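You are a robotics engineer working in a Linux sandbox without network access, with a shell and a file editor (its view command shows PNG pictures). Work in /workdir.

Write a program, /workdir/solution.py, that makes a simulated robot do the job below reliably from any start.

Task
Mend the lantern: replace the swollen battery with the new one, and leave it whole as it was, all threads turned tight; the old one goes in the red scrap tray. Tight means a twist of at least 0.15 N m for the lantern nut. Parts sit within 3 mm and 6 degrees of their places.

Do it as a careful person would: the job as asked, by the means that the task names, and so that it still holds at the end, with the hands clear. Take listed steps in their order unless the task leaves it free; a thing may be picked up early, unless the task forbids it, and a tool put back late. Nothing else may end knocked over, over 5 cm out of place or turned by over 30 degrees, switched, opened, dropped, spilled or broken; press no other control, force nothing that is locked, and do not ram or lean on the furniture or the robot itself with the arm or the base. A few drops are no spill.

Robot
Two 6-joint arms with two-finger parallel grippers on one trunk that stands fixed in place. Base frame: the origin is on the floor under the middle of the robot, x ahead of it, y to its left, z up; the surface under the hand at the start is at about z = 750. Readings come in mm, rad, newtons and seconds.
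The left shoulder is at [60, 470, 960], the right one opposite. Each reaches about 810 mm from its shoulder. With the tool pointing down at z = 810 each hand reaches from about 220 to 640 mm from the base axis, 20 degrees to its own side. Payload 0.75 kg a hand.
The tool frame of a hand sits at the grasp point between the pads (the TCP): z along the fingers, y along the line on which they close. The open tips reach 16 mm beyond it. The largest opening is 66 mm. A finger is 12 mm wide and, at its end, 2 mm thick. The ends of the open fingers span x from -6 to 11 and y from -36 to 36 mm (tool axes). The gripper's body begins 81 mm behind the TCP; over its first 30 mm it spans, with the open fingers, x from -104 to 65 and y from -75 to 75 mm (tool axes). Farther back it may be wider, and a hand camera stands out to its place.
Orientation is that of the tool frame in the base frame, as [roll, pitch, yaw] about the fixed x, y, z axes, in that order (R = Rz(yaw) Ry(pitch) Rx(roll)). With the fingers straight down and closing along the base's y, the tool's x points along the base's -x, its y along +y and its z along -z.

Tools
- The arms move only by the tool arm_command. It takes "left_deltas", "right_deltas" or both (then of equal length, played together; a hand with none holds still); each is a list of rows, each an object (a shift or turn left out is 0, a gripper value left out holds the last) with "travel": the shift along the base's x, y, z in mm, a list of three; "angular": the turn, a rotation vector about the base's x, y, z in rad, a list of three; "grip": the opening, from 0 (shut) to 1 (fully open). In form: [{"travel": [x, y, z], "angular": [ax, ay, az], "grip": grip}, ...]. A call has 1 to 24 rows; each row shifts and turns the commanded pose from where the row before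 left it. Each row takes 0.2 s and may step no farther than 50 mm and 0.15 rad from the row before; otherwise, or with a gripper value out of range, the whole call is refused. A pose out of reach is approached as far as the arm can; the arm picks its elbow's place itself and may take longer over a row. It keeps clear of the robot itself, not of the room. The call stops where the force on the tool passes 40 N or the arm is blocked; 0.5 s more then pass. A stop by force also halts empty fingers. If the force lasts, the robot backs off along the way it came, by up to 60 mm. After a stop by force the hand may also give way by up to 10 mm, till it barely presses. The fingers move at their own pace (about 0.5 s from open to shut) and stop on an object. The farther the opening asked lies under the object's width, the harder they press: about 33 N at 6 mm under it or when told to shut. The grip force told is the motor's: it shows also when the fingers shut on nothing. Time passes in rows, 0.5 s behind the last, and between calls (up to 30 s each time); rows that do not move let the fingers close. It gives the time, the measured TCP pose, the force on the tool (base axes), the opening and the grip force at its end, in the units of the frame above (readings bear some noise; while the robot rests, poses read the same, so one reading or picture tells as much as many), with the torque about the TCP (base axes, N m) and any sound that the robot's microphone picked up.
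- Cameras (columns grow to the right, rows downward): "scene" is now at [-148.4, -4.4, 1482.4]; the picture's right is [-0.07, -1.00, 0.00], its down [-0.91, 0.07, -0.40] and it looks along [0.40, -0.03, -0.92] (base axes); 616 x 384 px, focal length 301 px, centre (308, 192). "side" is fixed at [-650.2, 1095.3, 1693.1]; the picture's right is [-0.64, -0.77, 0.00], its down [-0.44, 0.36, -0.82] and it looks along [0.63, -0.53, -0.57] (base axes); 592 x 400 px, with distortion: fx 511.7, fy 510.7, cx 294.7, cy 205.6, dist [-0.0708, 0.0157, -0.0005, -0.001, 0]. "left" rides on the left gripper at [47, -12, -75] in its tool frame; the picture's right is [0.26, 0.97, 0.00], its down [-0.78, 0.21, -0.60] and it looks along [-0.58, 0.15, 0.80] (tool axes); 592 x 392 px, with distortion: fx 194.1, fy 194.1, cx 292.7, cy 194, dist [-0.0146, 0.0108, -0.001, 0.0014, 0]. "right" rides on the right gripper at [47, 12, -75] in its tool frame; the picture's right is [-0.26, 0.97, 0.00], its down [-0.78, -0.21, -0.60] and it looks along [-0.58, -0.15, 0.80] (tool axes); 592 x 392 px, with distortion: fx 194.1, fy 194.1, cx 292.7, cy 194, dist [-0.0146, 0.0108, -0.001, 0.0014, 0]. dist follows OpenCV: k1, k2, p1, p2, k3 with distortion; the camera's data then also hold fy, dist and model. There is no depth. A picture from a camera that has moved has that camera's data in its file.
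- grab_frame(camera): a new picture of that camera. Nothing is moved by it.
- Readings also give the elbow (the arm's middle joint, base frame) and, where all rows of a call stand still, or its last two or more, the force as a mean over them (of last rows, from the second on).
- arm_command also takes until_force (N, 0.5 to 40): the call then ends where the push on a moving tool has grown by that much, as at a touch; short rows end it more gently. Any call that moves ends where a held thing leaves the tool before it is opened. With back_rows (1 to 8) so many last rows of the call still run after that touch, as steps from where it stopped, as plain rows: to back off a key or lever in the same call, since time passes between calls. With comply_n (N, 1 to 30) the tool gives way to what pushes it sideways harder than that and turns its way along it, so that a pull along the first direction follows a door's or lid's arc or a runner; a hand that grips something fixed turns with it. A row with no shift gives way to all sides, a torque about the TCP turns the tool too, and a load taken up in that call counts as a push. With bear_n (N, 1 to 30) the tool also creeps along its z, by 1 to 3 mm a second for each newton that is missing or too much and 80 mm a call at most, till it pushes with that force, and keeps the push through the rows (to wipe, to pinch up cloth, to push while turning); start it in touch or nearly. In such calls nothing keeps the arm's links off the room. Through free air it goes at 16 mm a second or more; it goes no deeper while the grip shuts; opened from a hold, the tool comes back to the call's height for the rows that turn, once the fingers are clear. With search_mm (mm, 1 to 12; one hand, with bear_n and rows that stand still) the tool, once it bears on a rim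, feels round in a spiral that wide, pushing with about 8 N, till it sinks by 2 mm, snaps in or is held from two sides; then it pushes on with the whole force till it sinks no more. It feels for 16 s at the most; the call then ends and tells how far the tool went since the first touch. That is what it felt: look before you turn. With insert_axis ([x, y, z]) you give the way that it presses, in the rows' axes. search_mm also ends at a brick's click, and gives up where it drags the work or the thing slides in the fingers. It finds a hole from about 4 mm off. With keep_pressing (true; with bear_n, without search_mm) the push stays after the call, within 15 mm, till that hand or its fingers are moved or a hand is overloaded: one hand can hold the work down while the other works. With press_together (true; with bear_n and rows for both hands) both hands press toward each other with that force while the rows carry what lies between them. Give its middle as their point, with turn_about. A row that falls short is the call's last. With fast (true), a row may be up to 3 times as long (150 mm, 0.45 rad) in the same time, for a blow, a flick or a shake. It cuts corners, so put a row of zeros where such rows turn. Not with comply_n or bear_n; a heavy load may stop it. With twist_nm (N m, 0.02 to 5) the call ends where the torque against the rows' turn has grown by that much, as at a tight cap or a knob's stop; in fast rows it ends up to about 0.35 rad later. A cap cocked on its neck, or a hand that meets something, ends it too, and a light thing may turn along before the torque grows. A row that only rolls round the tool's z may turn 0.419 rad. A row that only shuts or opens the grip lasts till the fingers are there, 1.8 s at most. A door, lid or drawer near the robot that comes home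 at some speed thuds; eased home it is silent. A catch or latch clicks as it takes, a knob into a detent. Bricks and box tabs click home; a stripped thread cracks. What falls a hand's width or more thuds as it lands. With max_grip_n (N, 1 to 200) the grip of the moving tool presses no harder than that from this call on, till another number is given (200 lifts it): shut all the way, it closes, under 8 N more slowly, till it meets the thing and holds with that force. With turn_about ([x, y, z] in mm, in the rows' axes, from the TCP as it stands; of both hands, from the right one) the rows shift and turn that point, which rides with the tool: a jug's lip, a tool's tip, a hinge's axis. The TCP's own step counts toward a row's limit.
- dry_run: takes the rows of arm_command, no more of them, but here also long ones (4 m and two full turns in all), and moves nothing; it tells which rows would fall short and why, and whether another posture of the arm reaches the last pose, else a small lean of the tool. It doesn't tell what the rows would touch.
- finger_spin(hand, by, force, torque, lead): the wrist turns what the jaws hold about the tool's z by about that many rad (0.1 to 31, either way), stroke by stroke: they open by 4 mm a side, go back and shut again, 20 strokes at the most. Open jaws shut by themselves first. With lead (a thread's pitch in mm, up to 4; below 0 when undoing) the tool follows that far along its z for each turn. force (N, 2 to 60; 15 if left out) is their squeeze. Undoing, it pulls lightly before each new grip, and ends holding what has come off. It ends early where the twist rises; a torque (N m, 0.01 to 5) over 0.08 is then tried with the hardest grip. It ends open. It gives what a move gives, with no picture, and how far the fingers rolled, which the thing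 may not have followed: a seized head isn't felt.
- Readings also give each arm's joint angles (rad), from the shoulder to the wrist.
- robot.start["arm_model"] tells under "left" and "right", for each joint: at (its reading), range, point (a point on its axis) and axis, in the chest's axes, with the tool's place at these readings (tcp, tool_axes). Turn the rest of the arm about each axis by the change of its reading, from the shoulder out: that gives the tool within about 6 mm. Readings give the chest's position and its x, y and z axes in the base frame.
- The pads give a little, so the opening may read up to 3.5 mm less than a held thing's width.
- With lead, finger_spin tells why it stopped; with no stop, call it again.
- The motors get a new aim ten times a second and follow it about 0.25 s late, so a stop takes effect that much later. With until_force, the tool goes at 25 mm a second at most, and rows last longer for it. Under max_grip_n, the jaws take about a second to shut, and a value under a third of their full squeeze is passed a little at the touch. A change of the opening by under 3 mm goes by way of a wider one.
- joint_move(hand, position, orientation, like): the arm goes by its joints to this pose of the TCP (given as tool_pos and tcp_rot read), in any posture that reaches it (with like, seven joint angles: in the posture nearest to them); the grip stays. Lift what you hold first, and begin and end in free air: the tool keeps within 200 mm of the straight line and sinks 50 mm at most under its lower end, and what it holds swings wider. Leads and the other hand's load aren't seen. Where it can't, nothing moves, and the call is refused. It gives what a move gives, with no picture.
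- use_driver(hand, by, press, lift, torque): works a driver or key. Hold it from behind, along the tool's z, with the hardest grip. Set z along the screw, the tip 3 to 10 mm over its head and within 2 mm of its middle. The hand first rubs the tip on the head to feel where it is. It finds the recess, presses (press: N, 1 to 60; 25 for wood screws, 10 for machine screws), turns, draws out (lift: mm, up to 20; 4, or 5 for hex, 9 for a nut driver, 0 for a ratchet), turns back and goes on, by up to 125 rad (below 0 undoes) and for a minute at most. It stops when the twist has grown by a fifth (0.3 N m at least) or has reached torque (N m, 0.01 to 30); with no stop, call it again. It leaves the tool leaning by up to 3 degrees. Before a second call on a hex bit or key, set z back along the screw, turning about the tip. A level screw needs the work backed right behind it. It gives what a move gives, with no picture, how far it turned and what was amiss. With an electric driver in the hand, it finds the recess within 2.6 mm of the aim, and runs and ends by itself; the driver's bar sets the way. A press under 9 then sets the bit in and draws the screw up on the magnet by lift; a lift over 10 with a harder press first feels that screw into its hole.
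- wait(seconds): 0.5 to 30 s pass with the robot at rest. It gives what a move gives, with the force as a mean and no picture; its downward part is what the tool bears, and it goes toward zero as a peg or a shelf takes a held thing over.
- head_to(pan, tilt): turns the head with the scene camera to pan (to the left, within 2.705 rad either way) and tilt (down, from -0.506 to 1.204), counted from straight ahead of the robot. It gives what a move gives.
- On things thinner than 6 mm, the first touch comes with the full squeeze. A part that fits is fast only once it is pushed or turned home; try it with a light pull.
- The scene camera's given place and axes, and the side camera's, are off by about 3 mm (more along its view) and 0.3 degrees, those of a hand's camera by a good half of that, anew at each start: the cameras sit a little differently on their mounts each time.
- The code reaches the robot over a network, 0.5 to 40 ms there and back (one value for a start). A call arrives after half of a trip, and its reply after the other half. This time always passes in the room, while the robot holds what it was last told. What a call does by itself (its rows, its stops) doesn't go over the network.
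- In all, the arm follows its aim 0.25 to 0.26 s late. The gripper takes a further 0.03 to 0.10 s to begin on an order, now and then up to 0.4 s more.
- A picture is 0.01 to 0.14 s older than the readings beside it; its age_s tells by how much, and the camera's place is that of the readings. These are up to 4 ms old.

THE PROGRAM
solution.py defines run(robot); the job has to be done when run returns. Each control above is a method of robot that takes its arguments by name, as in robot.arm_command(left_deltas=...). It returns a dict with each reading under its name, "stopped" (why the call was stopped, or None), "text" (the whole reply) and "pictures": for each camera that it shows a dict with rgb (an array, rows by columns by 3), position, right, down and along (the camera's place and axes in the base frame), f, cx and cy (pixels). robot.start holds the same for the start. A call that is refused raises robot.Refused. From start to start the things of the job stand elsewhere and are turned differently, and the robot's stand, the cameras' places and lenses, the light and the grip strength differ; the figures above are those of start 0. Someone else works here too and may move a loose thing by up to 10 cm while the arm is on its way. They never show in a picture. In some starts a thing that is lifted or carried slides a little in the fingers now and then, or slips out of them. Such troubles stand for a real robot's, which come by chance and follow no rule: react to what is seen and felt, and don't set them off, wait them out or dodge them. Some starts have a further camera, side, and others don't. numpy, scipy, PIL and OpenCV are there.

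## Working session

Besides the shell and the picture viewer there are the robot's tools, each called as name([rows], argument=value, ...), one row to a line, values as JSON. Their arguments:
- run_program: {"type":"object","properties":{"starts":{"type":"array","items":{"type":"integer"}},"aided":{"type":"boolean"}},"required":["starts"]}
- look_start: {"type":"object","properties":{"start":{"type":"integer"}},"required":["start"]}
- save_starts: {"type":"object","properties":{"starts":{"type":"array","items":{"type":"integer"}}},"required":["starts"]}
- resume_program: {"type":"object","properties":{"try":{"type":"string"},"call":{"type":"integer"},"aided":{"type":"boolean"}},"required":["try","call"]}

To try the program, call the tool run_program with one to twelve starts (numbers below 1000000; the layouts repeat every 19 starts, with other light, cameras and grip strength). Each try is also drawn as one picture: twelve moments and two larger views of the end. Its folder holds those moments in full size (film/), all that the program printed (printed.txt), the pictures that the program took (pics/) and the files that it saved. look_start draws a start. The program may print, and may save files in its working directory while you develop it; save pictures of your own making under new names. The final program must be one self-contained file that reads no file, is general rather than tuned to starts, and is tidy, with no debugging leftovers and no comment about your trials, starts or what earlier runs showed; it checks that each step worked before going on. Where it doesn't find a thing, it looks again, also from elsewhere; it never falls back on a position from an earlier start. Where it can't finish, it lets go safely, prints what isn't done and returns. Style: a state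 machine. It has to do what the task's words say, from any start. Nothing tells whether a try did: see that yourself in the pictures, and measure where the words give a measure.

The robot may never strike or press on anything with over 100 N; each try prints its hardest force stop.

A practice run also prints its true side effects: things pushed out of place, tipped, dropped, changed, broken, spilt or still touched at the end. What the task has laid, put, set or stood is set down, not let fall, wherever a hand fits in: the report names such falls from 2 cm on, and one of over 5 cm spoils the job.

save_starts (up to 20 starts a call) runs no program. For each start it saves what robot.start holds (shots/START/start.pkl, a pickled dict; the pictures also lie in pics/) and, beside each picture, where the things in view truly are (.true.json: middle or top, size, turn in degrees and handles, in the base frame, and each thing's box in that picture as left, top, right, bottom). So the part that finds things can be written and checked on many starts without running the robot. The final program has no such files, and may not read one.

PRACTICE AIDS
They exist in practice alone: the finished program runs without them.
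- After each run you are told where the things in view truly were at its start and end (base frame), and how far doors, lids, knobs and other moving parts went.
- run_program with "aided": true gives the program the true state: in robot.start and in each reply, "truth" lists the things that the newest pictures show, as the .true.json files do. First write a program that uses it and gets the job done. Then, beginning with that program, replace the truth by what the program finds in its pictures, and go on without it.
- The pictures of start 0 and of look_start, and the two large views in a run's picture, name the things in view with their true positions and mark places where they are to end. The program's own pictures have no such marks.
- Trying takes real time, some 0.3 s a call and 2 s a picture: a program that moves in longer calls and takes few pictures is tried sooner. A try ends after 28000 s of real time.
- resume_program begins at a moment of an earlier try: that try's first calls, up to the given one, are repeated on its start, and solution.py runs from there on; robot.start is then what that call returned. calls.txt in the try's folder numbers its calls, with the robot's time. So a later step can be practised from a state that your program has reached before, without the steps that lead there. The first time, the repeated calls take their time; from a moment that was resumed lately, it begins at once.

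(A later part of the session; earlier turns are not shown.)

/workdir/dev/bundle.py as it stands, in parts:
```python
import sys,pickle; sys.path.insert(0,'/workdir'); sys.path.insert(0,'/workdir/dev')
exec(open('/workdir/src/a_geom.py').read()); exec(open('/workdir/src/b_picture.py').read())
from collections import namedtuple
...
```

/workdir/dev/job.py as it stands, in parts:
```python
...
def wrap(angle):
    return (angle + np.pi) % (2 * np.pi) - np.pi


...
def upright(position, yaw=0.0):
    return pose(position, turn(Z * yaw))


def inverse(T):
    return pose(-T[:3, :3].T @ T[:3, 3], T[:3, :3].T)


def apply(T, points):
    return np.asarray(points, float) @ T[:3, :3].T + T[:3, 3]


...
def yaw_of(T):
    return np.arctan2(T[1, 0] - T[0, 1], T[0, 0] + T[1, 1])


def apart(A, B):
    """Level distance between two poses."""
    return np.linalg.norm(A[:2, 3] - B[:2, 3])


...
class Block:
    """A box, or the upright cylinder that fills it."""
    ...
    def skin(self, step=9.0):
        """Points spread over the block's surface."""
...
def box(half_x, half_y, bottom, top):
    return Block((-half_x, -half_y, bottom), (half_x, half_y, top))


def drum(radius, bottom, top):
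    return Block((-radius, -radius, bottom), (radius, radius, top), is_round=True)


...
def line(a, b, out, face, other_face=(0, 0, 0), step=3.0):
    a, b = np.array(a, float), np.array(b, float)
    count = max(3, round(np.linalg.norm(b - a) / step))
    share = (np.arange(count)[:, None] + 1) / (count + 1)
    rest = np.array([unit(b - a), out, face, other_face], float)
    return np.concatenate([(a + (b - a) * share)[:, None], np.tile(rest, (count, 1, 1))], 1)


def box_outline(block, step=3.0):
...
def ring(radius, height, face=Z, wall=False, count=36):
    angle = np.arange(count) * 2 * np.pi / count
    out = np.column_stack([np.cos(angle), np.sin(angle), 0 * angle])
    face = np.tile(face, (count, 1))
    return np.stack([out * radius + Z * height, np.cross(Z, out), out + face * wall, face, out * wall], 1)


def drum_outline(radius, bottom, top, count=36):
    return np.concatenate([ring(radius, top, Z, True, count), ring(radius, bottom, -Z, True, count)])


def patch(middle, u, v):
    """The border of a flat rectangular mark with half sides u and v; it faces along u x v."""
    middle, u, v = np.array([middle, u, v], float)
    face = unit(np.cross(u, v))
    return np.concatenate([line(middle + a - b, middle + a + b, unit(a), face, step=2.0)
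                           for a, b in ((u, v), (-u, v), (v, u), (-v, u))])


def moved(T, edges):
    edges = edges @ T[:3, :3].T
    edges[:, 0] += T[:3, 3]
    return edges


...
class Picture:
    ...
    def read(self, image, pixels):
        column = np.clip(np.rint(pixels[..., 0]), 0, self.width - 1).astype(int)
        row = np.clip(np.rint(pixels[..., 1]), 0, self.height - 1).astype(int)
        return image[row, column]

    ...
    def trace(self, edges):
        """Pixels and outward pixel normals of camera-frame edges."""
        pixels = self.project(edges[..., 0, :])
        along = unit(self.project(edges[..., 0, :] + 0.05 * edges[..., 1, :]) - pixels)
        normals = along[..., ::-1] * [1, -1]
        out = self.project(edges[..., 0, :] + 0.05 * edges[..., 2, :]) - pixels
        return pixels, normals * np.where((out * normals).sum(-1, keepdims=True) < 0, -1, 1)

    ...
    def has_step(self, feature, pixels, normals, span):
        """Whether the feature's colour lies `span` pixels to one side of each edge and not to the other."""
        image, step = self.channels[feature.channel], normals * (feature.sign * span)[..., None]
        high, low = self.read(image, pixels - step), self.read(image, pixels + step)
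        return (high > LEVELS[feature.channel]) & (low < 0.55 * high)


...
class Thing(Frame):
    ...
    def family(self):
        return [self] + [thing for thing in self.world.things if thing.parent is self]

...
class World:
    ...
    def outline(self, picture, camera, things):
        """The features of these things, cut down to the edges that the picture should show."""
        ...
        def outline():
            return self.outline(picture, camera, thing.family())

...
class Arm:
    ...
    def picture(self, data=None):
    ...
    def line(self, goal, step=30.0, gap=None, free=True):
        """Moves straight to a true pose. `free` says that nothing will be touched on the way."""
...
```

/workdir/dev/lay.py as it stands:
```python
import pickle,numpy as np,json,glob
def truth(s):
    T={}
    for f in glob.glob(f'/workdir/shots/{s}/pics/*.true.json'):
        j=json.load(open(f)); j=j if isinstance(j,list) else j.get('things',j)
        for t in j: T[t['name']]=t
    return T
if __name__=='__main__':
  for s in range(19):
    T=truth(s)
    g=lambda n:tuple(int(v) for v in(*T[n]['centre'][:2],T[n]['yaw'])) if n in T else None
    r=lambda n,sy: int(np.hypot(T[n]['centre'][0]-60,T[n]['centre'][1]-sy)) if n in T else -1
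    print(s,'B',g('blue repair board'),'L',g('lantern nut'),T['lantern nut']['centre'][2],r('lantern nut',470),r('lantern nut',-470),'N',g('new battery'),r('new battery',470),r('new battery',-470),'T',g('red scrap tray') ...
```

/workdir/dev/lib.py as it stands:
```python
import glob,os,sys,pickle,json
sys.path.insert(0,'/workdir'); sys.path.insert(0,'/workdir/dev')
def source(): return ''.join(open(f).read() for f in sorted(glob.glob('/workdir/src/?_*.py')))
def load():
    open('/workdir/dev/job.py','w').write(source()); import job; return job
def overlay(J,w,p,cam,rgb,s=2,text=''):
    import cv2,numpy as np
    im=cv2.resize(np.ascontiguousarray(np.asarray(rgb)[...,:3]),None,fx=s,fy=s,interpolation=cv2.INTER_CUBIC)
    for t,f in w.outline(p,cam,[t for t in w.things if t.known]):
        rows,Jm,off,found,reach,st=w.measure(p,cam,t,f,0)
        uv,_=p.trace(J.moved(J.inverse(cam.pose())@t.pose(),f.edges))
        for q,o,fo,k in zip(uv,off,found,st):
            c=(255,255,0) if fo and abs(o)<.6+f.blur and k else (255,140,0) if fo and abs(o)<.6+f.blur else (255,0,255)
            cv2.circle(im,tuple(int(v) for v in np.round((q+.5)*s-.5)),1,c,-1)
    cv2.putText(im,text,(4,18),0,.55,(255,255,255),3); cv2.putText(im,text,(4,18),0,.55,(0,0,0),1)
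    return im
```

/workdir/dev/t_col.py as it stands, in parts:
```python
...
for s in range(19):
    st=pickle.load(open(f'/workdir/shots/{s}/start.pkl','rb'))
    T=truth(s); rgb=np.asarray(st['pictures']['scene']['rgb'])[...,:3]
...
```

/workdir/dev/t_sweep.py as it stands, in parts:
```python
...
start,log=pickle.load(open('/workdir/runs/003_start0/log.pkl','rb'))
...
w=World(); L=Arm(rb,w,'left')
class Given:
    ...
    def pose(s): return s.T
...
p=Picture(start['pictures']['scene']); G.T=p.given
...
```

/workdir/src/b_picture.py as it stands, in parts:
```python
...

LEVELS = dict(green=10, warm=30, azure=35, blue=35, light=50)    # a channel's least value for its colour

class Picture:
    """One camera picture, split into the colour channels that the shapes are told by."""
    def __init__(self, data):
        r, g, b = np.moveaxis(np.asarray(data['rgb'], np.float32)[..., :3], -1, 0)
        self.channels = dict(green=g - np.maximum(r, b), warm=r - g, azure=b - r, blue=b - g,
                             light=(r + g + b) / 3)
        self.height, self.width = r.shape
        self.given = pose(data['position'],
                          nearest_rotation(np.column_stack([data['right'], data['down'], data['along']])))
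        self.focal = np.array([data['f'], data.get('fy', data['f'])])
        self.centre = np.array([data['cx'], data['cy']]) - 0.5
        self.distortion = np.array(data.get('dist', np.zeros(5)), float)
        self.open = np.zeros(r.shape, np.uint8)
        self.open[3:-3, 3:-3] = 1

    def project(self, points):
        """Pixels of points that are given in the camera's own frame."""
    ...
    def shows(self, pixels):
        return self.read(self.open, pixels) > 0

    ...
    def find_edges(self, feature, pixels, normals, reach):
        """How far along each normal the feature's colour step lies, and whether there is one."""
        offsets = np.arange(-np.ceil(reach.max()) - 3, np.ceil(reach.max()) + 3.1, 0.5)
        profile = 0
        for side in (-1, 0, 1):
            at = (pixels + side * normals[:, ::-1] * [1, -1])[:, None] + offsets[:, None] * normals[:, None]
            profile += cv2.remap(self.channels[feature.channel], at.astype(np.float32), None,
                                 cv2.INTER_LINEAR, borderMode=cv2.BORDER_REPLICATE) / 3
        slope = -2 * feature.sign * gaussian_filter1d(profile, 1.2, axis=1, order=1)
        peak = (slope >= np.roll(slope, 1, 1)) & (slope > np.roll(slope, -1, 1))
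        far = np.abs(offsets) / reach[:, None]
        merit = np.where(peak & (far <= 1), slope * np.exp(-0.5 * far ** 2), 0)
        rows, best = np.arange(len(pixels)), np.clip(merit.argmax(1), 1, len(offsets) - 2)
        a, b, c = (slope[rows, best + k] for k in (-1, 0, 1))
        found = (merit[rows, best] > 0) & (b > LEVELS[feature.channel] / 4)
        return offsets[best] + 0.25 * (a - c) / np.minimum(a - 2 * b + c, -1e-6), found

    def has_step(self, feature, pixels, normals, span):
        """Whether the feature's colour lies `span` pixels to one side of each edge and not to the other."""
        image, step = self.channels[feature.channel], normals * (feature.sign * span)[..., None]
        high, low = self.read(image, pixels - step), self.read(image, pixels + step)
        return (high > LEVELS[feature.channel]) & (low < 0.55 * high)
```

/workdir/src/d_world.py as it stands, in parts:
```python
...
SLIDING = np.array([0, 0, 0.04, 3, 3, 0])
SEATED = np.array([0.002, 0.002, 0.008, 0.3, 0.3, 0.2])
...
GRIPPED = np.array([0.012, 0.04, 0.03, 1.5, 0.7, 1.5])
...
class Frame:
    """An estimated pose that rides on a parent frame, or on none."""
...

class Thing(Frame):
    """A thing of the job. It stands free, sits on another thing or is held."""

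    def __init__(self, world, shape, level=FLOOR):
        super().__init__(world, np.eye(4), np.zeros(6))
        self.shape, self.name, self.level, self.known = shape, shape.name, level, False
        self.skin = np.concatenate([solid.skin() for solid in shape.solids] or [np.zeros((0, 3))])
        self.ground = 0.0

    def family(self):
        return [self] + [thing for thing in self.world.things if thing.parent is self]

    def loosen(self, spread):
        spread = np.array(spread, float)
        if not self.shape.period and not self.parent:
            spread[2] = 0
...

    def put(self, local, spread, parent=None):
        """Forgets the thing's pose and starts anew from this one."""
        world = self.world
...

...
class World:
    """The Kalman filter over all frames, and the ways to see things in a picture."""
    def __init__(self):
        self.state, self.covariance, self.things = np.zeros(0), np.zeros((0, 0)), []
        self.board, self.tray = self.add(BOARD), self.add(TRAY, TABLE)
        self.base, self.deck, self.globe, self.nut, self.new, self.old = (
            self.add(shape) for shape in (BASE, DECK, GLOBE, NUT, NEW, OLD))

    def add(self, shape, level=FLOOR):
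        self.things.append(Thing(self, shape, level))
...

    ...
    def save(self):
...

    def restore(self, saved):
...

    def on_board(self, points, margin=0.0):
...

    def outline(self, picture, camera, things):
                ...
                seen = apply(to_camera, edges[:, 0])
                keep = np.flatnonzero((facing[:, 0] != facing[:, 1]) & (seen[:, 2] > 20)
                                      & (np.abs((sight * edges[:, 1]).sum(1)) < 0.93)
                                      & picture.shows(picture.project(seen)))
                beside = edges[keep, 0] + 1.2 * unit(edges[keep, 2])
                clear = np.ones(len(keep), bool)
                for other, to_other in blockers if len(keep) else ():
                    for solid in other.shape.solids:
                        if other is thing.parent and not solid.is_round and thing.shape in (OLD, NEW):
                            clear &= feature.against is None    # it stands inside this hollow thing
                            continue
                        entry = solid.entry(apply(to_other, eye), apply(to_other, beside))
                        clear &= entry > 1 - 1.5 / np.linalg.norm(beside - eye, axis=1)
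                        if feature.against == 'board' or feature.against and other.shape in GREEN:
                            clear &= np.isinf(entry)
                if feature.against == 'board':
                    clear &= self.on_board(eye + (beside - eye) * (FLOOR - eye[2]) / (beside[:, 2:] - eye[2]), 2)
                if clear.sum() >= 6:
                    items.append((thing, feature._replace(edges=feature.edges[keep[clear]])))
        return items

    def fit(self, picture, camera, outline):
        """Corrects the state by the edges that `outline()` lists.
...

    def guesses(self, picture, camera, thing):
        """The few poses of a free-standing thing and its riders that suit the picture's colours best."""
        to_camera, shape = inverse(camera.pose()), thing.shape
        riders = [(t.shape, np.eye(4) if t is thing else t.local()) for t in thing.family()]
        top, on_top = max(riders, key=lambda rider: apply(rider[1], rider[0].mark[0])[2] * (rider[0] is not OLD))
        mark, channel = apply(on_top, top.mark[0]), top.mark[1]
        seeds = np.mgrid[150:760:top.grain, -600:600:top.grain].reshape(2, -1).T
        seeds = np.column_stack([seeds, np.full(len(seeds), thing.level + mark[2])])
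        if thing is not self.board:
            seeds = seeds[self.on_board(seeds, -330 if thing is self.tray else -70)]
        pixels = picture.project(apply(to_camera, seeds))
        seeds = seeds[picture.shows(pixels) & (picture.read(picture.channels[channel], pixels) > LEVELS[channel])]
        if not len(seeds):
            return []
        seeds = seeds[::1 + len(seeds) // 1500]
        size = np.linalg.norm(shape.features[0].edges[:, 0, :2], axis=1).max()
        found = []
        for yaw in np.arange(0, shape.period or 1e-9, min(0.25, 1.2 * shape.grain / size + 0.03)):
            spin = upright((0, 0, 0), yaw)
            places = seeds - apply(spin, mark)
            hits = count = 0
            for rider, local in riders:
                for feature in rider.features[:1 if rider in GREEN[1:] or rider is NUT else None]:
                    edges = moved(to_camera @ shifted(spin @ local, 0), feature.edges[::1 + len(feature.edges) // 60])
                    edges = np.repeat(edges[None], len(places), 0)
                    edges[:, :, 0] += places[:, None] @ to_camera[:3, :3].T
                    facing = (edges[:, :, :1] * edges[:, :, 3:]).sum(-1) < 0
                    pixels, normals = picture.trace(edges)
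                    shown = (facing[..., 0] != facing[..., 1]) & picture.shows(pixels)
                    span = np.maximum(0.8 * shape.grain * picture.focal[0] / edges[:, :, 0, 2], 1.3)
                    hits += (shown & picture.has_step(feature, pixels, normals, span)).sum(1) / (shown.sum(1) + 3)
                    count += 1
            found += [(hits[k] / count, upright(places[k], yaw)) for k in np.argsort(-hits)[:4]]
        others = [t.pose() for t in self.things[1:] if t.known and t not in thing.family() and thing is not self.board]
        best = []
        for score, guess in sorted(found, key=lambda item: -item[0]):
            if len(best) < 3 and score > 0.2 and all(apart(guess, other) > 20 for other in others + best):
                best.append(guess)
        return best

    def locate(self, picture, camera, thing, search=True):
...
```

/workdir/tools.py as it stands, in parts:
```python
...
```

View /workdir/v/a.png

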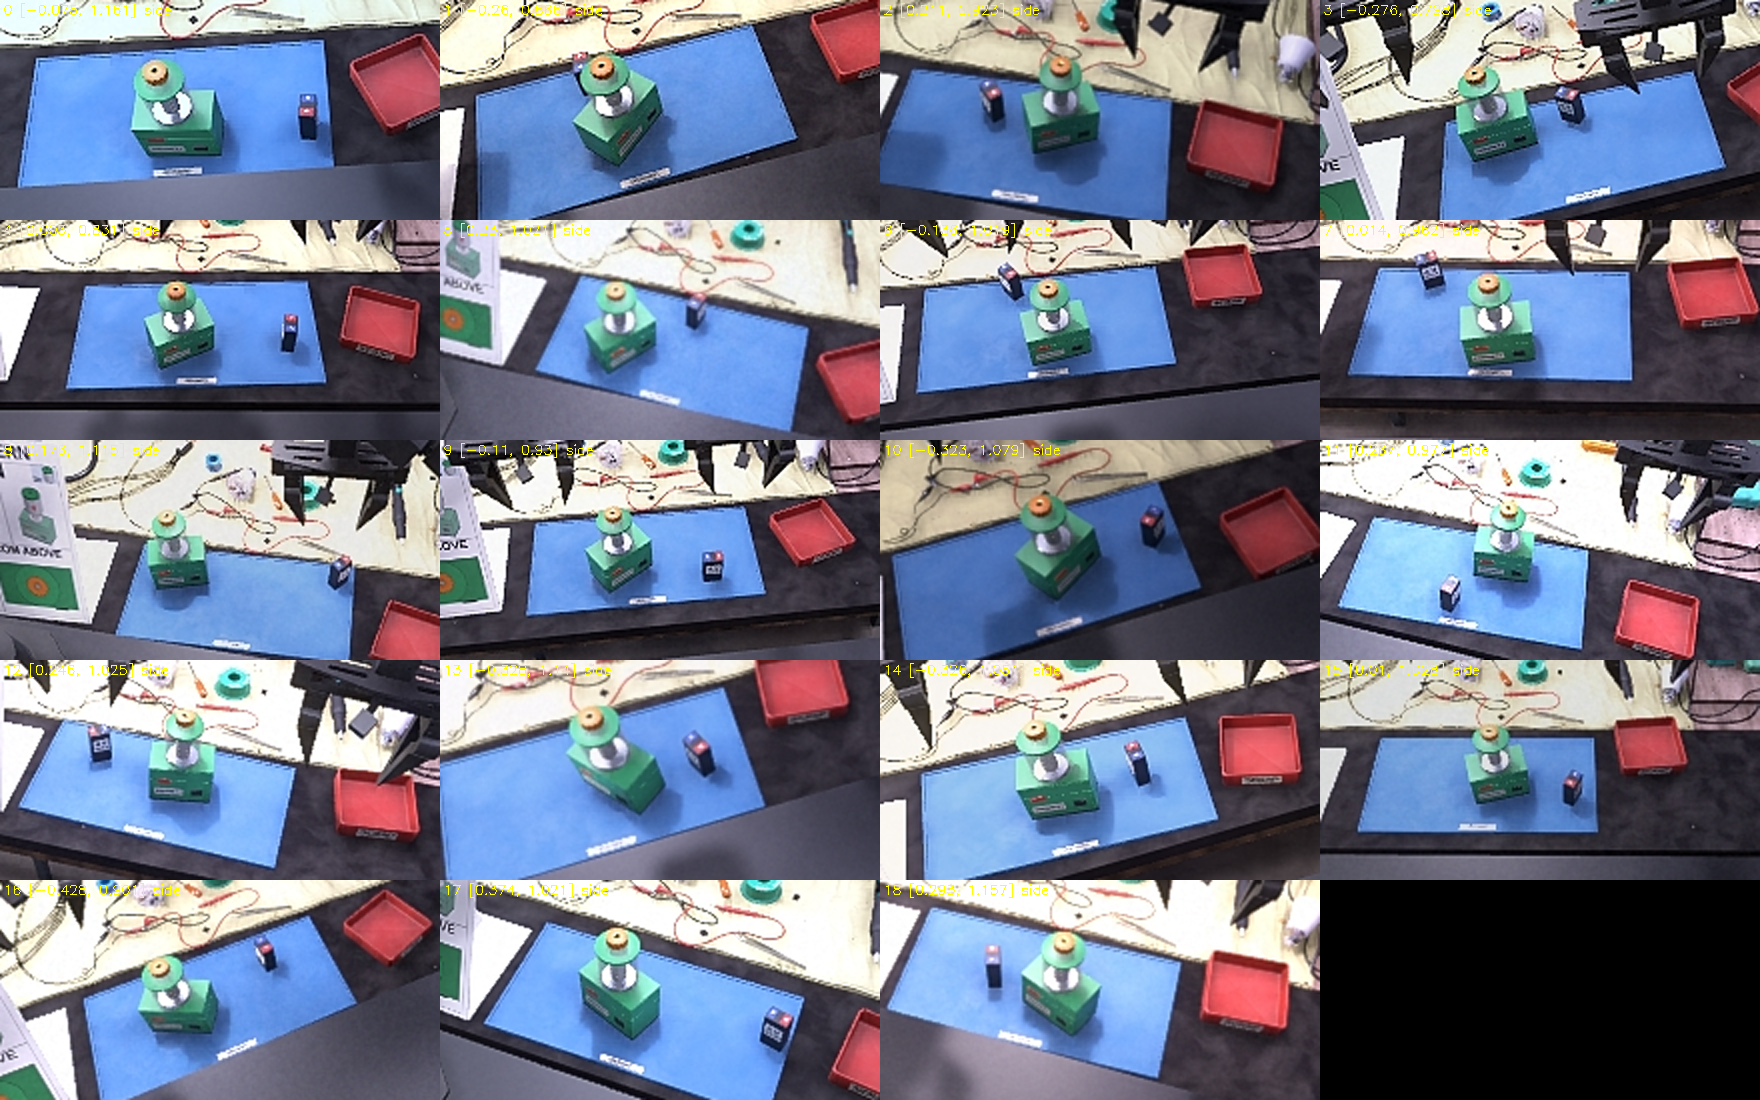

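```bash
cd /workdir/dev; cat > t_dbg.py <<'E'
exec(open('t_sweep.py').read().split('errs=[]')[0])
rgb=np.asarray(start['pictures']['scene']['rgb'])
for t,f in w.outline(p,sc,w.base.family()):
    uv,n=p.trace(moved(inverse(sc.pose())@t.pose(),f.edges))
    print(t.name,f.channel,len(uv))
    for k in range(0,len(uv),max(1,len(uv)//6)):
        print('  ',uv[k],n[k],[tuple(int(v) for v in p.read(rgb,uv[k]+d*n[k])) for d in (-3,-2,-1,0,1,2,3)])
E
OMP_NUM_THREADS=1 python t_dbg.py
```

```text
repair board True [318.94 191.65 756.    90.38] 0.4804108142852783
scrap tray True [ 337.63 -130.02  750.     22.25] 0.11631393432617188
lantern base False [0. 0. 0. 0.] 3.914768695831299
new battery True [275.46   9.38 756.   -95.08] 1.0882196426391602
lantern base green 74
   [298.28 298.18] [-1.    0.06] [(117, 125, 152), (116, 124, 150), (115, 124, 150), (115, 123, 150), (115, 123, 149), (116, 124, 150), (117, 125, 152)]
   [297.81 289.99] [-1.    0.06] [(111, 118, 145), (110, 117, 144), (111, 119, 145), (114, 122, 148), (113, 121, 147), (112, 120, 146), (112, 121, 147)]
   [297.12 278.01] [-1.    0.06] [(108, 114, 141), (107, 115, 141), (105, 112, 139), (105, 112, 139), (107, 114, 140), (108, 116, 142), (109, 116, 142)]
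   [310.67 291.04] [ 1.   -0.07] [(111, 119, 146), (111, 120, 146), (110, 119, 146), (111, 118, 145), (110, 118, 143), (110, 118, 144), (107, 116, 142)]
   [309.83 279.69] [ 1.   -0.07] [(105, 113, 140), (106, 114, 141), (107, 115, 141), (106, 113, 139), (106, 114, 141), (106, 114, 142), (105, 113, 140)]
   [307.32 298.96] [0.08 1.  ] [(113, 121, 148), (114, 123, 149), (113, 122, 148), (115, 124, 149), (116, 125, 150), (115, 123, 149), (117, 126, 152)]
   [299.86 299.54] [0.08 1.  ] [(115, 123, 150), (116, 124, 150), (115, 124, 149), (114, 123, 148), (117, 125, 151), (118, 126, 152), (120, 128, 154)]
lantern base warm 11
   [311.05 294.4 ] [ 1.   -0.07] [(111, 118, 145), (112, 119, 147), (113, 120, 147), (112, 119, 146), (110, 118, 145), (110, 118, 144), (108, 117, 142)]
   [311.02 293.97] [ 1.   -0.07] [(112, 121, 147), (113, 120, 148), (113, 120, 147), (112, 119, 146), (110, 118, 145), (110, 118, 144), (108, 117, 142)]
   [310.99 293.55] [ 1.   -0.07] [(112, 121, 147), (113, 120, 148), (113, 120, 147), (112, 119, 146), (109, 117, 144), (109, 118, 143), (109, 118, 143)]
   [310.96 293.12] [ 1.   -0.07] [(111, 119, 146), (111, 118, 146), (112, 120, 147), (112, 119, 147), (109, 117, 144), (109, 118, 143), (109, 118, 143)]
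   [310.93 292.7 ] [ 1.   -0.07] [(111, 119, 146), (111, 118, 146), (112, 120, 147), (112, 119, 147), (109, 117, 144), (109, 118, 143), (108, 117, 143)]
   [310.9  292.28] [ 1.   -0.07] [(112, 119, 146), (112, 119, 146), (111, 119, 146), (111, 118, 146), (110, 119, 145), (109, 118, 143), (108, 117, 143)]
   [310.87 291.85] [ 1.   -0.07] [(112, 119, 146), (112, 119, 146), (111, 119, 146), (111, 118, 146), (110, 119, 145), (109, 118, 143), (108, 117, 143)]
   [310.83 291.43] [ 1.   -0.07] [(112, 119, 146), (112, 119, 146), (111, 119, 146), (111, 118, 145), (110, 118, 143), (110, 118, 144), (107, 116, 142)]
   [310.8  291.01] [ 1.   -0.07] [(111, 119, 146), (111, 120, 146), (110, 119, 146), (111, 118, 145), (110, 118, 143), (110, 118, 144), (107, 116, 142)]
   [310.77 290.59] [ 1.   -0.07] [(111, 119, 146), (111, 120, 146), (110, 119, 146), (111, 118, 145), (110, 118, 143), (109, 118, 144), (108, 117, 143)]
   [310.74 290.16] [ 1.   -0.07] [(110, 118, 145), (111, 118, 145), (110, 117, 144), (110, 118, 144), (111, 119, 144), (109, 118, 144), (108, 117, 143)]
lantern deck green 96
   [298.14 297.78] [-1.    0.06] [(117, 125, 152), (116, 124, 150), (115, 124, 150), (115, 123, 150), (115, 123, 149), (116, 124, 150), (117, 125, 152)]
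   [297.5  286.73] [-1.    0.06] [(111, 119, 145), (110, 118, 144), (109, 118, 144), (109, 117, 144), (110, 118, 145), (110, 118, 145), (111, 120, 146)]
   [311.04 294.68] [ 1.   -0.07] [(111, 118, 145), (112, 119, 147), (112, 119, 146), (111, 119, 146), (111, 119, 146), (111, 118, 144), (108, 117, 142)]
   [310.02 281.01] [ 1.   -0.07] [(106, 114, 140), (106, 115, 140), (107, 114, 142), (105, 114, 140), (106, 114, 141), (106, 113, 140), (105, 113, 140)]
   [305.09 274.69] [-0.08 -1.  ] [(107, 114, 140), (105, 112, 140), (105, 112, 139), (105, 113, 140), (105, 112, 139), (104, 112, 138), (103, 110, 137)]
   [308.61 298.07] [0.08 1.  ] [(111, 118, 145), (114, 121, 148), (113, 121, 148), (115, 122, 149), (114, 123, 149), (113, 123, 148), (114, 124, 149)]
lantern globe green 11
   [297.4  282.36] [-0.95 -0.31] [(109, 117, 143), (112, 120, 146), (110, 118, 144), (107, 115, 142), (107, 115, 142), (107, 115, 142), (109, 117, 143)]
   [297.17 283.25] [-0.98 -0.19] [(112, 119, 145), (112, 119, 146), (110, 118, 144), (107, 115, 141), (107, 114, 141), (108, 116, 142), (108, 117, 143)]
   [297.05 284.16] [-1.   -0.07] [(112, 119, 145), (112, 119, 146), (110, 119, 145), (109, 117, 143), (110, 117, 143), (109, 116, 142), (110, 117, 142)]
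   [297.05 285.08] [-1.    0.06] [(110, 118, 145), (110, 117, 144), (110, 118, 144), (109, 116, 143), (109, 117, 143), (108, 116, 142), (111, 118, 144)]
   [297.16 285.99] [-0.98  0.18] [(110, 118, 145), (111, 119, 145), (111, 118, 145), (110, 117, 144), (110, 118, 145), (110, 119, 145), (112, 120, 146)]
   [310.53 284.97] [1.   0.05] [(109, 117, 144), (108, 116, 143), (109, 116, 142), (110, 116, 143), (108, 116, 142), (108, 117, 141), (108, 116, 141)]
   [310.52 284.05] [ 1.   -0.07] [(109, 117, 145), (109, 117, 144), (108, 116, 142), (107, 115, 142), (108, 116, 142), (109, 116, 142), (106, 114, 141)]
   [310.4  283.14] [ 0.98 -0.2 ] [(109, 116, 144), (109, 117, 145), (108, 115, 142), (108, 116, 142), (107, 115, 142), (108, 115, 141), (107, 113, 141)]
   [310.16 282.26] [ 0.95 -0.32] [(108, 115, 142), (108, 115, 143), (108, 115, 142), (108, 115, 142), (107, 115, 141), (107, 114, 141), (105, 113, 140)]
   [297.42 287.01] [-0.95  0.31] [(111, 119, 146), (111, 119, 145), (109, 118, 144), (109, 117, 144), (110, 118, 145), (112, 119, 146), (112, 120, 146)]
   [310.41 286.01] [0.98 0.18] [(106, 114, 142), (109, 116, 143), (108, 114, 142), (108, 115, 142), (108, 115, 142), (107, 116, 142), (109, 116, 143)]
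lantern nut warm 47
   [303.53 280.85] [-0.08 -1.  ] [(110, 117, 144), (110, 117, 144), (108, 115, 142), (109, 116, 143), (108, 116, 143), (106, 114, 140), (106, 112, 139)]
   [301.14 282.33] [-0.85 -0.52] [(110, 117, 144), (110, 116, 144), (108, 116, 142), (108, 116, 142), (107, 116, 142), (109, 116, 143), (109, 116, 143)]
   [306.79 283.49] [ 0.99 -0.17] [(110, 117, 144), (109, 116, 143), (108, 116, 142), (108, 115, 142), (108, 115, 143), (108, 115, 142), (108, 116, 142)]
   [305.13 281.18] [ 0.46 -0.89] [(110, 117, 144), (110, 117, 144), (107, 115, 140), (109, 116, 142), (107, 115, 141), (107, 114, 141), (106, 113, 141)]
   [301.32 286.4 ] [-0.82  0.58] [(110, 118, 145), (111, 118, 145), (109, 118, 145), (111, 119, 146), (111, 119, 145), (113, 121, 146), (113, 120, 146)]
   [303.79 287.69] [0.01 1.  ] [(110, 118, 145), (109, 118, 144), (110, 118, 144), (110, 118, 145), (110, 119, 145), (110, 119, 145), (113, 121, 147)]
   [306.25 286.37] [0.82 0.57] [(110, 118, 145), (109, 118, 144), (110, 119, 144), (111, 117, 144), (109, 117, 143), (110, 117, 144), (110, 117, 145)]
lantern nut light 16
   [303.69 283.3 ] [-0.08 -1.  ] [(109, 118, 144), (110, 118, 145), (110, 117, 144), (110, 117, 144), (108, 115, 142), (109, 116, 143), (108, 116, 143)]
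   [303.19 283.56] [-0.77 -0.64] [(109, 118, 144), (109, 118, 144), (110, 117, 144), (111, 117, 145), (108, 116, 142), (109, 116, 142), (108, 116, 142)]
   [303.01 284.12] [-1.    0.06] [(108, 116, 142), (109, 116, 143), (110, 117, 144), (111, 117, 145), (108, 114, 142), (110, 117, 144), (112, 119, 145)]
   [303.26 284.64] [-0.67  0.74] [(107, 115, 140), (108, 116, 142), (110, 117, 144), (111, 118, 145), (111, 118, 145), (109, 118, 145), (111, 119, 145)]
   [303.79 284.82] [0.08 1.  ] [(108, 115, 142), (110, 117, 144), (110, 117, 144), (110, 118, 145), (109, 118, 144), (110, 118, 144), (110, 118, 145)]
   [304.29 284.56] [0.77 0.64] [(108, 116, 142), (110, 116, 144), (110, 117, 144), (110, 118, 145), (109, 118, 144), (111, 117, 144), (108, 115, 143)]
   [304.47 284.01] [ 1.   -0.07] [(110, 117, 144), (108, 114, 142), (111, 117, 145), (110, 117, 144), (109, 116, 143), (108, 116, 142), (109, 116, 144)]
   [304.22 283.49] [ 0.67 -0.74] [(109, 118, 145), (111, 118, 145), (110, 117, 144), (110, 117, 144), (108, 116, 142), (107, 114, 140), (108, 116, 141)]
```

```bash
cd /workdir/dev; cat > t_dbg.py <<'E'
exec(open('t_sweep.py').read().split('errs=[]')[0])
rgb=np.asarray(start['pictures']['scene']['rgb'])
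w.base.put(upright((275,182,756),-1.64),SLIDING); print(w.fit(p,sc,lambda:w.outline(p,sc,w.base.family())))
for t,f in w.outline(p,sc,w.base.family()):
    uv,n=p.trace(moved(inverse(sc.pose())@t.pose(),f.edges))
    print(t.name,f.channel,len(uv),p.has_step(f,uv,n,np.full(len(uv),2.)).mean())
    for k in range(0,len(uv),max(1,len(uv)//2))[:2]:
        print('  ',uv[k],n[k],[tuple(int(v) for v in p.read(rgb,uv[k]+d*n[k])) for d in (-3,-2,-1,0,1,2,3)])
E
OMP_NUM_THREADS=1 python t_dbg.py
```

```text
repair board True [318.94 191.65 756.    90.38] 0.4791531562805176
scrap tray True [ 337.63 -130.02  750.     22.25] 0.10837626457214355
lantern base False [0. 0. 0. 0.] 3.8616583347320557
new battery True [275.46   9.38 756.   -95.08] 1.0691413879394531
(np.float64(0.36966905170949044), 236)
lantern base green 86 0.0
   [211.79 170.18] [0.02 1.  ] [(83, 112, 120), (27, 65, 71), (21, 60, 83), (40, 79, 128), (85, 125, 194), (82, 126, 203), (78, 124, 204)]
   [248.16 159.39] [1.   0.07] [(32, 80, 98), (35, 79, 101), (44, 83, 109), (9, 39, 75), (57, 86, 134), (52, 81, 139), (52, 83, 147)]
lantern base warm 13 0.0
   [218.6  160.86] [0.99 0.11] [(90, 78, 78), (83, 73, 74), (70, 73, 72), (82, 112, 105), (59, 111, 99), (86, 148, 133), (80, 144, 128)]
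   [213.56 161.29] [0.02 1.  ] [(29, 89, 76), (40, 92, 81), (57, 86, 79), (74, 68, 67), (62, 47, 48), (65, 80, 77), (35, 70, 69)]
lantern deck green 46 0.43478260869565216
   [230.98 136.49] [-0.01 -1.  ] [(113, 150, 160), (131, 174, 187), (129, 175, 205), (99, 147, 207), (116, 167, 247), (111, 165, 252), (108, 163, 251)]
   [203.73 143.6 ] [-0.99 -0.14] [(148, 232, 217), (146, 230, 216), (150, 232, 227), (151, 227, 250), (92, 159, 226), (102, 162, 250), (103, 162, 254)]
lantern globe green 28 0.75
   [227.13 125.99] [ 0.86 -0.51] [(106, 201, 175), (100, 199, 172), (102, 200, 182), (103, 188, 214), (107, 172, 244), (111, 172, 253), (112, 173, 255)]
   [208.04 124.16] [-0.6 -0.8] [(235, 212, 169), (218, 210, 164), (209, 212, 181), (119, 163, 199), (114, 168, 251), (114, 168, 251), (114, 170, 255)]
lantern nut warm 47 0.2765957446808511
   [218.76 123.97] [ 0.86 -0.52] [(251, 228, 186), (231, 200, 156), (203, 190, 142), (194, 214, 173), (110, 196, 170), (110, 196, 170), (105, 197, 208)]
   [208.08 128.71] [-0.9   0.43] [(253, 234, 190), (240, 216, 174), (223, 207, 161), (202, 230, 187), (136, 212, 176), (115, 219, 188), (112, 216, 199)]
lantern nut light 16 0.75
   [214.95 126.61] [0.99 0.13] [(255, 255, 208), (146, 132, 87), (10, 0, 0), (172, 149, 105), (251, 229, 190), (248, 220, 185), (241, 205, 166)]
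   [212.23 126.65] [-0.99 -0.13] [(172, 149, 105), (4, 0, 0), (8, 0, 0), (183, 163, 114), (253, 234, 190), (234, 215, 170), (218, 210, 164)]
```

```bash
cd /workdir; python - <<'E'
import re
def sub(f,a,b):
    s=open(f).read(); assert a in s,(f,a); open(f,'w').write(s.replace(a,b))
f='src/b_picture.py'
sub(f,"LEVELS = dict(green=10, warm=30, azure=35, blue=35, light=50)    # a channel's least value for its colour",
"""# For each channel: its least value on the colour that it tells, and the least step at an edge.
LEVELS = dict(green=5, warm=15, azure=35, blue=25, light=50)
STEPS = dict(green=11, warm=30, azure=25, blue=18, light=30)""")
sub(f,"dict(green=g - np.maximum(r, b), warm=r - g, azure=b - r, blue=b - g,\n                             light=(r + g + b) / 3)","dict(green=g - (r + b) / 2, warm=r - b, azure=b - r, blue=b - g, light=(r + g + b) / 3)")
sub(f,"(b > LEVELS[feature.channel] / 4)","(b > STEPS[feature.channel] / 4)")
sub(f,"return (high > LEVELS[feature.channel]) & (low < 0.55 * high)","return (high > LEVELS[feature.channel]) & (low < np.minimum(0.55 * high, high - STEPS[feature.channel]))")
E
cat > src/c_shapes.py <<'E'


# ------------------------------------------------------------------------------------------ shapes

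# A feature's channel is higher inside its edges than outside (sign 1) or lower (sign -1). `blur` is
# how well its edges are defined, in pixels. `against` names the only background that it shows on.
Feature = namedtuple('Feature', 'edges channel sign blur against', defaults=(1, 0.4, None))

# The TCP's height over a thing's foot, the gap when it is held and when it is let go, and the
# tool's yaws against the thing.
Grip = namedtuple('Grip', 'height width opening yaws')

# A shape's origin is the middle of its foot. `mark` is a point and the channel that is high there,
# `grain` the step for searching it and `period` the turn after which it looks the same (0: round).
Shape = namedtuple('Shape', 'name solids features mark grain period grip', defaults=(None,))

TABLE, FLOOR = 750.0, 756.0    # heights of the table and of the repair board's floor
ROD_TIP, RIM, LIP = 149.0, 50.0, 54.0    # heights on the lantern's base
ALL_ROUND = np.arange(16) * np.pi / 8


def terminal(y, channel):
    return Feature(patch((0, y, 62.3), X * 8.4, Y * 5.4), channel)


BOARD = Shape('repair board', [], [Feature(box_outline(box(210, 105, -6, 3.5), 8), 'azure')],
              ((0, 0, 0), 'azure'), 12, np.pi)
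TRAY = Shape('scrap tray', [box(60, 60, 0, 30)], [Feature(box_outline(box(60, 60, 0, 28.5), 6), 'warm')],
             ((0, 0, 4), 'warm'), 7, np.pi / 2)
BASE = Shape('lantern base', [box(50, 29, 0, RIM), drum(3, RIM, ROD_TIP)],
             [Feature(box_outline(box(50, 29, 0, RIM)), 'green', against='no green')],
             ((40, 27, RIM), 'green'), 3, np.pi)
DECK = Shape('lantern deck', [box(50, 29, 0, 24), drum(24.5, 24, 26.4), drum(11, 26, 78)],
             [Feature(box_outline(box(50, 29, 0, 24)), 'green', against='no green'),
              Feature(drum_outline(24.5, 24, 26.4), 'green', -1, 0.6),
              Feature(ring(3.7, 78, count=16), 'light', -1)],
             ((40, 0, 24), 'green'), 4, np.pi,
             Grip(72, 21, 38, [side * np.pi / 2 + skew for side in (1, -1) for skew in (0, -0.4, 0.4)]))
GLOBE = Shape('lantern globe', [drum(27.5, 0, 60), drum(29, 60, 65.4), drum(14, 65, 67.5)],
              [Feature(drum_outline(29, 60.3, 65.4, 48), 'green', against='no green'),
               Feature(ring(3.5, 68, count=16), 'green', -1)],
              ((18, 0, 67), 'green'), 3, 0, Grip(65, 56, 66, ALL_ROUND))
NUT = Shape('lantern nut', [drum(13.5, 0, 16)],
            [Feature(drum_outline(13.1, 0, 16.6, 47), 'warm', blur=0.9),
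             Feature(ring(3.1, 16, count=16), 'light', -1)],
            ((8, 0, 16), 'warm'), 2, 0, Grip(19, 26.5, 38, ALL_ROUND))
NEW = Shape('new battery', [box(11, 17, 0, 62)],
            [Feature(box_outline(box(11, 17, 0, 62)), 'azure', -1, against='board'),
             terminal(-10.1, 'warm'), terminal(10.1, 'blue')],
            ((0, -10.1, 62), 'warm'), 2.5, 2 * np.pi, Grip(67, 33, 43, (0, np.pi)))
OLD = Shape('swollen battery', [box(12, 17, 0, 62)],
            [Feature(box_outline(box(11.5, 17, 0, 62)), 'azure', -1, 0.9, 'board'), terminal(-10.1, 'warm')],
            ((0, -10.1, 62), 'warm'), 2.5, 2 * np.pi, NEW.grip)
GREEN, BATTERIES = (BASE, DECK, GLOBE), (OLD, NEW)


def finger_edges(gap):
    """The straight parts of both fingers' outlines, as the hand's camera sees them."""
    h, lines = gap / 2, []
    for side in ([1, 1, 1], [1, -1, 1]):
        for a, b, out in (((9, h + 3.6, 13.6), (14, h + 14.6, -11), X),
                          ((-2.2, h + 0.3, 12.8), (-15.4, h + 3.95, -24), -Y),
                          ((9.5, h + 0.05, 16), (0, h, 16), -Y)):
            lines.append(line(a, b, out, -Z, step=2.0) * side)
    return np.concatenate(lines)


def finger_hulls(gap):
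    """Points whose hull in the hand's camera covers one finger, for each finger."""
    points = np.array([(10.5, 0, 16), (-1, 0, 16), (9, 3, 16), (14.5, 16, -14), (-15.4, 4, -24), (-28, 7, -60),
                       (19, 28, -32), (19, 45, -36), (0, 50, -75), (-28, 50, -75)]) + Y * gap / 2
    return points, points * [1, -1, 1]


def gripper_solids(gap):
    solids = [Block((-104, -75, -260), (65, 75, -81)), Block((30, -35, -81), (65, 35, -68))]
    for low, high in (((-6, 0, 0), (12, 9, 16)), ((-14, 0, -20), (16, 20, 0)), ((-36, 0, -81), (28, 42, -20))):
        low, high = np.array([low, high]) + Y * gap / 2
        solids += [Block(low, high), Block((low[0], -high[1], low[2]), (high[0], -low[1], high[2]))]
    return solids
E
python - <<'E'
import os
os.chdir('/workdir')
def sub(f,a,b):
    s=open(f).read(); assert a in s,(f,a); open(f,'w').write(s.replace(a,b))
f='src/d_world.py'
sub(f,"        self.ground = 0.0\n","")
sub(f,"thing.shape in (OLD, NEW)","thing in (self.old, self.new)")
sub(f,"other.shape in GREEN:","other in self.green:")
sub(f,"            self.add(shape) for shape in (BASE, DECK, GLOBE, NUT, NEW, OLD))\n","            self.add(shape) for shape in (BASE, DECK, GLOBE, NUT, NEW, OLD))\n        self.green = self.base, self.deck, self.globe\n")
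sub('src/c_shapes.py',"GREEN, BATTERIES = (BASE, DECK, GLOBE), (OLD, NEW)\n","")
sub(f,"        return [self] + [thing for thing in self.world.things if thing.parent is self]","        return [self] + [thing for thing in self.world.things if thing.parent is self and thing.known]")
s=open(f).read(); s=s[:s.index("    def guesses(")]
s+='''    def guesses(self, picture, camera, thing):
        """The few poses of a free-standing thing and its riders that suit the picture's colours best."""
        to_camera, shape = inverse(camera.pose()), thing.shape
        riders = [(t.shape, np.eye(4) if t is thing else t.local()) for t in thing.family()
                  if t is thing or t not in (self.old, self.new)]
        top, on_top = max(riders, key=lambda rider: apply(rider[1], rider[0].mark[0])[2])
        mark, channel = apply(on_top, top.mark[0]), top.mark[1]
        seeds = np.mgrid[150:760:top.grain, -600:600:top.grain].reshape(2, -1).T
        seeds = np.column_stack([seeds, np.full(len(seeds), thing.level + mark[2])])
        if thing is not self.board:
            seeds = seeds[self.on_board(seeds, -330 if thing is self.tray else -50)]
        if thing.known:
            seeds = seeds[np.linalg.norm(seeds[:, :2] - thing.pose()[:2, 3], axis=1) < 200]
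        pixels = picture.project(apply(to_camera, seeds))
        seeds = seeds[picture.shows(pixels) & (picture.read(picture.channels[channel], pixels) > LEVELS[channel])]
        if not len(seeds):
            return []
        size = np.linalg.norm(shape.features[0].edges[:, 0, :2], axis=1).max()
        found = []
        for yaw in np.arange(0, shape.period or 1e-9, min(0.25, 1.2 * shape.grain / size + 0.03)):
            spin, share, count = upright((0, 0, 0), yaw), 0, 0
            places = seeds - apply(spin, mark)
            for rider, local in riders:
                for feature in rider.features if rider.period > np.pi else rider.features[:1]:
                    thin = feature._replace(edges=feature.edges[::1 + len(feature.edges) // 50])
                    share += picture.support(thin, to_camera @ spin @ local, places @ to_camera[:3, :3].T, shape.grain)
                    count += 1
            found += [(share[k] / count, upright(places[k], yaw)) for k in np.argsort(-share)[:6]]
        best = []
        others = [t.pose() for t in self.things[1:] if t.known and not t.parent and self.board is not thing is not t]
        for score, guess in sorted(found, key=lambda item: -item[0]):
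            if (len(best) < 4 and score > 0.15 and all(apart(guess, other) > 20 for other in others)
                    and all(apart(guess, T) > 10 or abs(wrap(yaw_of(guess) - yaw_of(T))) > 0.6 for T in best)):
                best.append(guess)
        return best

    def in_view(self, picture, camera, thing):
        """Whether the thing's middle should lie in the picture."""
        middle = apply(inverse(camera.pose()) @ thing.pose(), thing.skin.mean(0))
        return middle[2] > 20 and np.all(np.abs(picture.project(middle) / picture.centre - 1) < 0.97)

    def locate(self, picture, camera, thing, search=False):
        """Updates a thing and its riders from the picture. Tells whether the picture shows it."""
        def attempt(handicap):
            share, count = self.fit(picture, camera, lambda: self.outline(picture, camera, thing.family()))
            results.append((share * min(1, count / 20) - handicap, self.save()))
            self.restore(before)
            return max(score for score, _ in results)

        before, results, best = self.save(), [], 0
        if thing.known:
            best = attempt(0)
            for slack in (1, 3) if thing is not self.board and self.in_view(picture, camera, thing) else ():
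                if best < 1 - 0.1 * slack:
                    thing.loosen(slack * (GRIPPED if thing.parent else SLIDING))
                    best = attempt(0.04 * slack)
        if best < 0.6 and search and not thing.parent:
            for guess in self.guesses(picture, camera, thing):
                if thing.known and thing.shape.period == np.pi and np.trace(guess @ inverse(thing.pose())) < 2:
                    guess = guess @ upright((0, 0, 0), np.pi)
                thing.put(guess, SLIDING * [1, 1, 2, *[thing.shape.grain / 3] * 3])
                best = attempt(0.1)
        if best < 0.45:
            return False
        self.restore(max(results, key=lambda result: result[0])[1])
        return True
'''
open(f,'w').write(s)
sub(f,'''class Thing(Frame):''','''class Head:
    """The scene camera's place as the robot gives it."""

    def __init__(self, world):
        self.world, self.given = world, np.eye(4)
        self.camera = Frame(world, np.eye(4), [0.005] * 3 + [3, 3, 4], self)

    def pose(self):
        return self.given

    def jacobian(self):
        return np.zeros((6, len(self.world.state)))


class Thing(Frame):''')
open('src/b_picture.py','a').write('''
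    def support(self, feature, T, shifts, grain):
        """The share of a feature's edges that show, for its camera-frame pose T moved by each shift."""
        edges = np.repeat(moved(T, feature.edges)[None], len(shifts), 0).astype(np.float32)
        edges[:, :, 0] += shifts[:, None]
        facing = np.einsum('ijk,ijlk->ijl', edges[:, :, 0], edges[:, :, 3:]) < 0
        which, _ = chosen = np.nonzero(facing[..., 0] != facing[..., 1])
        edges = edges[chosen]
        pixels, normals = self.trace(edges)
        shown = self.shows(pixels)
        hit = self.has_step(feature, pixels, normals, np.maximum(0.8 * grain * self.focal[0] / edges[:, 0, 2], 1.3))
        return np.bincount(which, shown & hit, len(shifts)) / (np.bincount(which, shown, len(shifts)) + 3)
''')
E
cat > dev/t_scene.py <<'E'
from lib import *
J=load(); from job import *
import time
from lay import truth
from tools import sheet
np.set_printoptions(linewidth=200,suppress=True,precision=1)
ims=[]
for s in map(int,sys.argv[1:] or range(19)):
    start=pickle.load(open(f'/workdir/shots/{s}/start.pkl','rb')); T=truth(s)
    w=World(); h=Head(w); p=Picture(start['pictures']['scene']); h.given=p.given
    for t,z in((w.deck,50),(w.globe,74),(w.nut,142)): t.put(pose((0,0,z)),SEATED,w.base)
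    out=[]
    for t,n in ((w.board,'blue repair board'),(w.tray,'red scrap tray'),(w.base,'lantern nut'),(w.new,'new battery')):
        t0=time.time(); ok=w.locate(p,h.camera,t,True); P=t.pose(); per=t.shape.period
        sc=w.fit(p,h.camera,lambda:w.outline(p,h.camera,t.family()))[0] if ok else 0
        out.append(f"{n[-6:]} {np.r_[P[:2,3]-T[n]['centre'][:2],np.degrees(wrap((yaw_of(P)-np.radians(T[n]['yaw']))*2*np.pi/per)*per/2/np.pi)] if ok and n in T else ok} {sc:.2f} {time.time()-t0:.1f}s")
    print(s,*out,sep=' | ')
E
cd dev; OMP_NUM_THREADS=1 python t_scene.py
```

```text
0 |  board [ 0.4 -2.5  0.4] 0.69 0.2s | p tray [ 2.9 -3.3  0.2] 0.81 0.1s | rn nut [-0.  -2.3  0.5] 0.93 1.7s | attery False 0.00 0.5s
1 |  board False 0.00 0.2s | p tray True 0.78 0.2s | rn nut False 0.00 0.0s | attery False 0.00 0.0s
2 |  board [ 3.1 -2.2  0.3] 0.91 0.2s | p tray [18.6 -4.4  0.9] 0.61 0.4s | rn nut [ 1.2 -2.  -2. ] 0.67 20.7s | attery [  5.   -5.4 -24.8] 0.56 4.5s
3 |  board [ 5.9 -2.6  0. ] 0.84 0.2s | p tray [11.2 -2.7  0.1] 0.82 0.2s | rn nut [ 8.3 -0.5  1.6] 0.82 8.5s | attery [ 8.8 -2.3 -0.8] 0.66 1.8s
4 |  board [ 3.3 -6.5 -0.7] 0.94 0.2s | p tray [ 7.5 -9.9  0.8] 0.83 0.3s | rn nut [ 6.7 -6.8 -0.8] 0.85 15.2s | attery [ 7.1 -7.4 -1. ] 0.73 3.0s
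5 |  board True 0.80 0.2s | p tray True 0.81 0.2s | rn nut [-2.   4.5 -0.9] 0.82 8.3s | attery False 0.00 1.6s
6 |  board [ 6.4  5.8 -0.3] 0.91 0.2s | p tray [ 7.2  3.9 -0.5] 0.80 0.2s | rn nut [ 5.8  3.9 -0.6] 0.87 11.4s | attery [ 3.   2.3 -2.3] 0.68 3.2s
7 |  board False 0.00 0.1s | p tray [ 7.1 -4.3 -0.8] 0.77 0.1s | rn nut False 0.00 0.0s | attery False 0.00 0.0s
8 |  board [ 3.7 -4.  -0.6] 0.83 0.2s | p tray [ 1.1 -5.  -0.2] 0.77 0.2s | rn nut [ 0.9 -6.2  0.1] 0.87 7.7s | attery [ 3.  -6.4  4. ] 0.66 1.7s
9 |  board [ 1.1 -2.7 -0.3] 0.91 0.2s | p tray [ 4.7 -4.4 -0.5] 0.79 0.2s | rn nut [ 1.3 -3.6  0.1] 0.86 9.6s | attery [  0.1  -4.1 -10.8] 0.62 2.5s
10 |  board [2.8 2.5 0.4] 0.90 0.2s | p tray [ 5.8  0.6 -0.3] 0.80 0.4s | rn nut [2.5 1.  1.6] 0.74 20.1s | attery [3.3 1.2 1.4] 0.60 4.6s
11 |  board [0.8 2.5 0. ] 0.88 0.2s | p tray [ 4.6  0.3 -0.2] 0.84 0.1s | rn nut [3.1 0.9 1.2] 0.82 2.3s | attery False 0.00 0.4s
12 |  board [-2.8  4.  -0.1] 0.90 0.2s | p tray [-1.4  5.1 -0.2] 0.71 0.1s | rn nut [-2.6  4.8  0.7] 0.80 3.2s | attery False 0.00 0.9s
13 |  board [ 1.3 -6.8 -0.2] 0.92 0.2s | p tray [-1.1 -5.7 -0.6] 0.72 0.3s | rn nut [ 1.  -5.4 -0.9] 0.82 10.5s | attery False 0.00 2.3s
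14 |  board [ 0.1 -1.9  0.5] 0.94 0.2s | p tray [ 2.8 -1.   0.7] 0.83 0.2s | rn nut [-1.4 -2.4  3.3] 0.73 10.2s | attery [-0.2 -1.6 -2.5] 0.65 2.6s
15 |  board [ 2.  -1.3  0.5] 0.94 0.2s | p tray [ 3.3 -1.9  0.9] 0.71 0.2s | rn nut [ 1.4 -0.8  0.3] 0.81 10.7s | attery [ 0.3 -0.6 -2.3] 0.59 2.3s
16 |  board [ 5.1 -9.5 -0.1] 0.78 0.2s | p tray [ 5.4 -8.2 -0.1] 0.80 0.3s | rn nut [ 3.5 -9.3  1.1] 0.86 14.2s | attery [ 0.8 -8.5 -4.2] 0.57 2.7s
17 |  board [ 2.3 -2.   0.2] 0.96 0.2s | p tray True 0.84 0.2s | rn nut [ 3.  -0.4  0.9] 0.91 6.0s | attery False 0.00 0.9s
18 |  board [ 7.8  4.3 -0.8] 0.74 0.2s | p tray [ 3.4  5.  -0.7] 0.72 0.3s | rn nut [ 7.6  6.9 -0.1] 0.80 7.3s | attery False 0.00 1.7s
```

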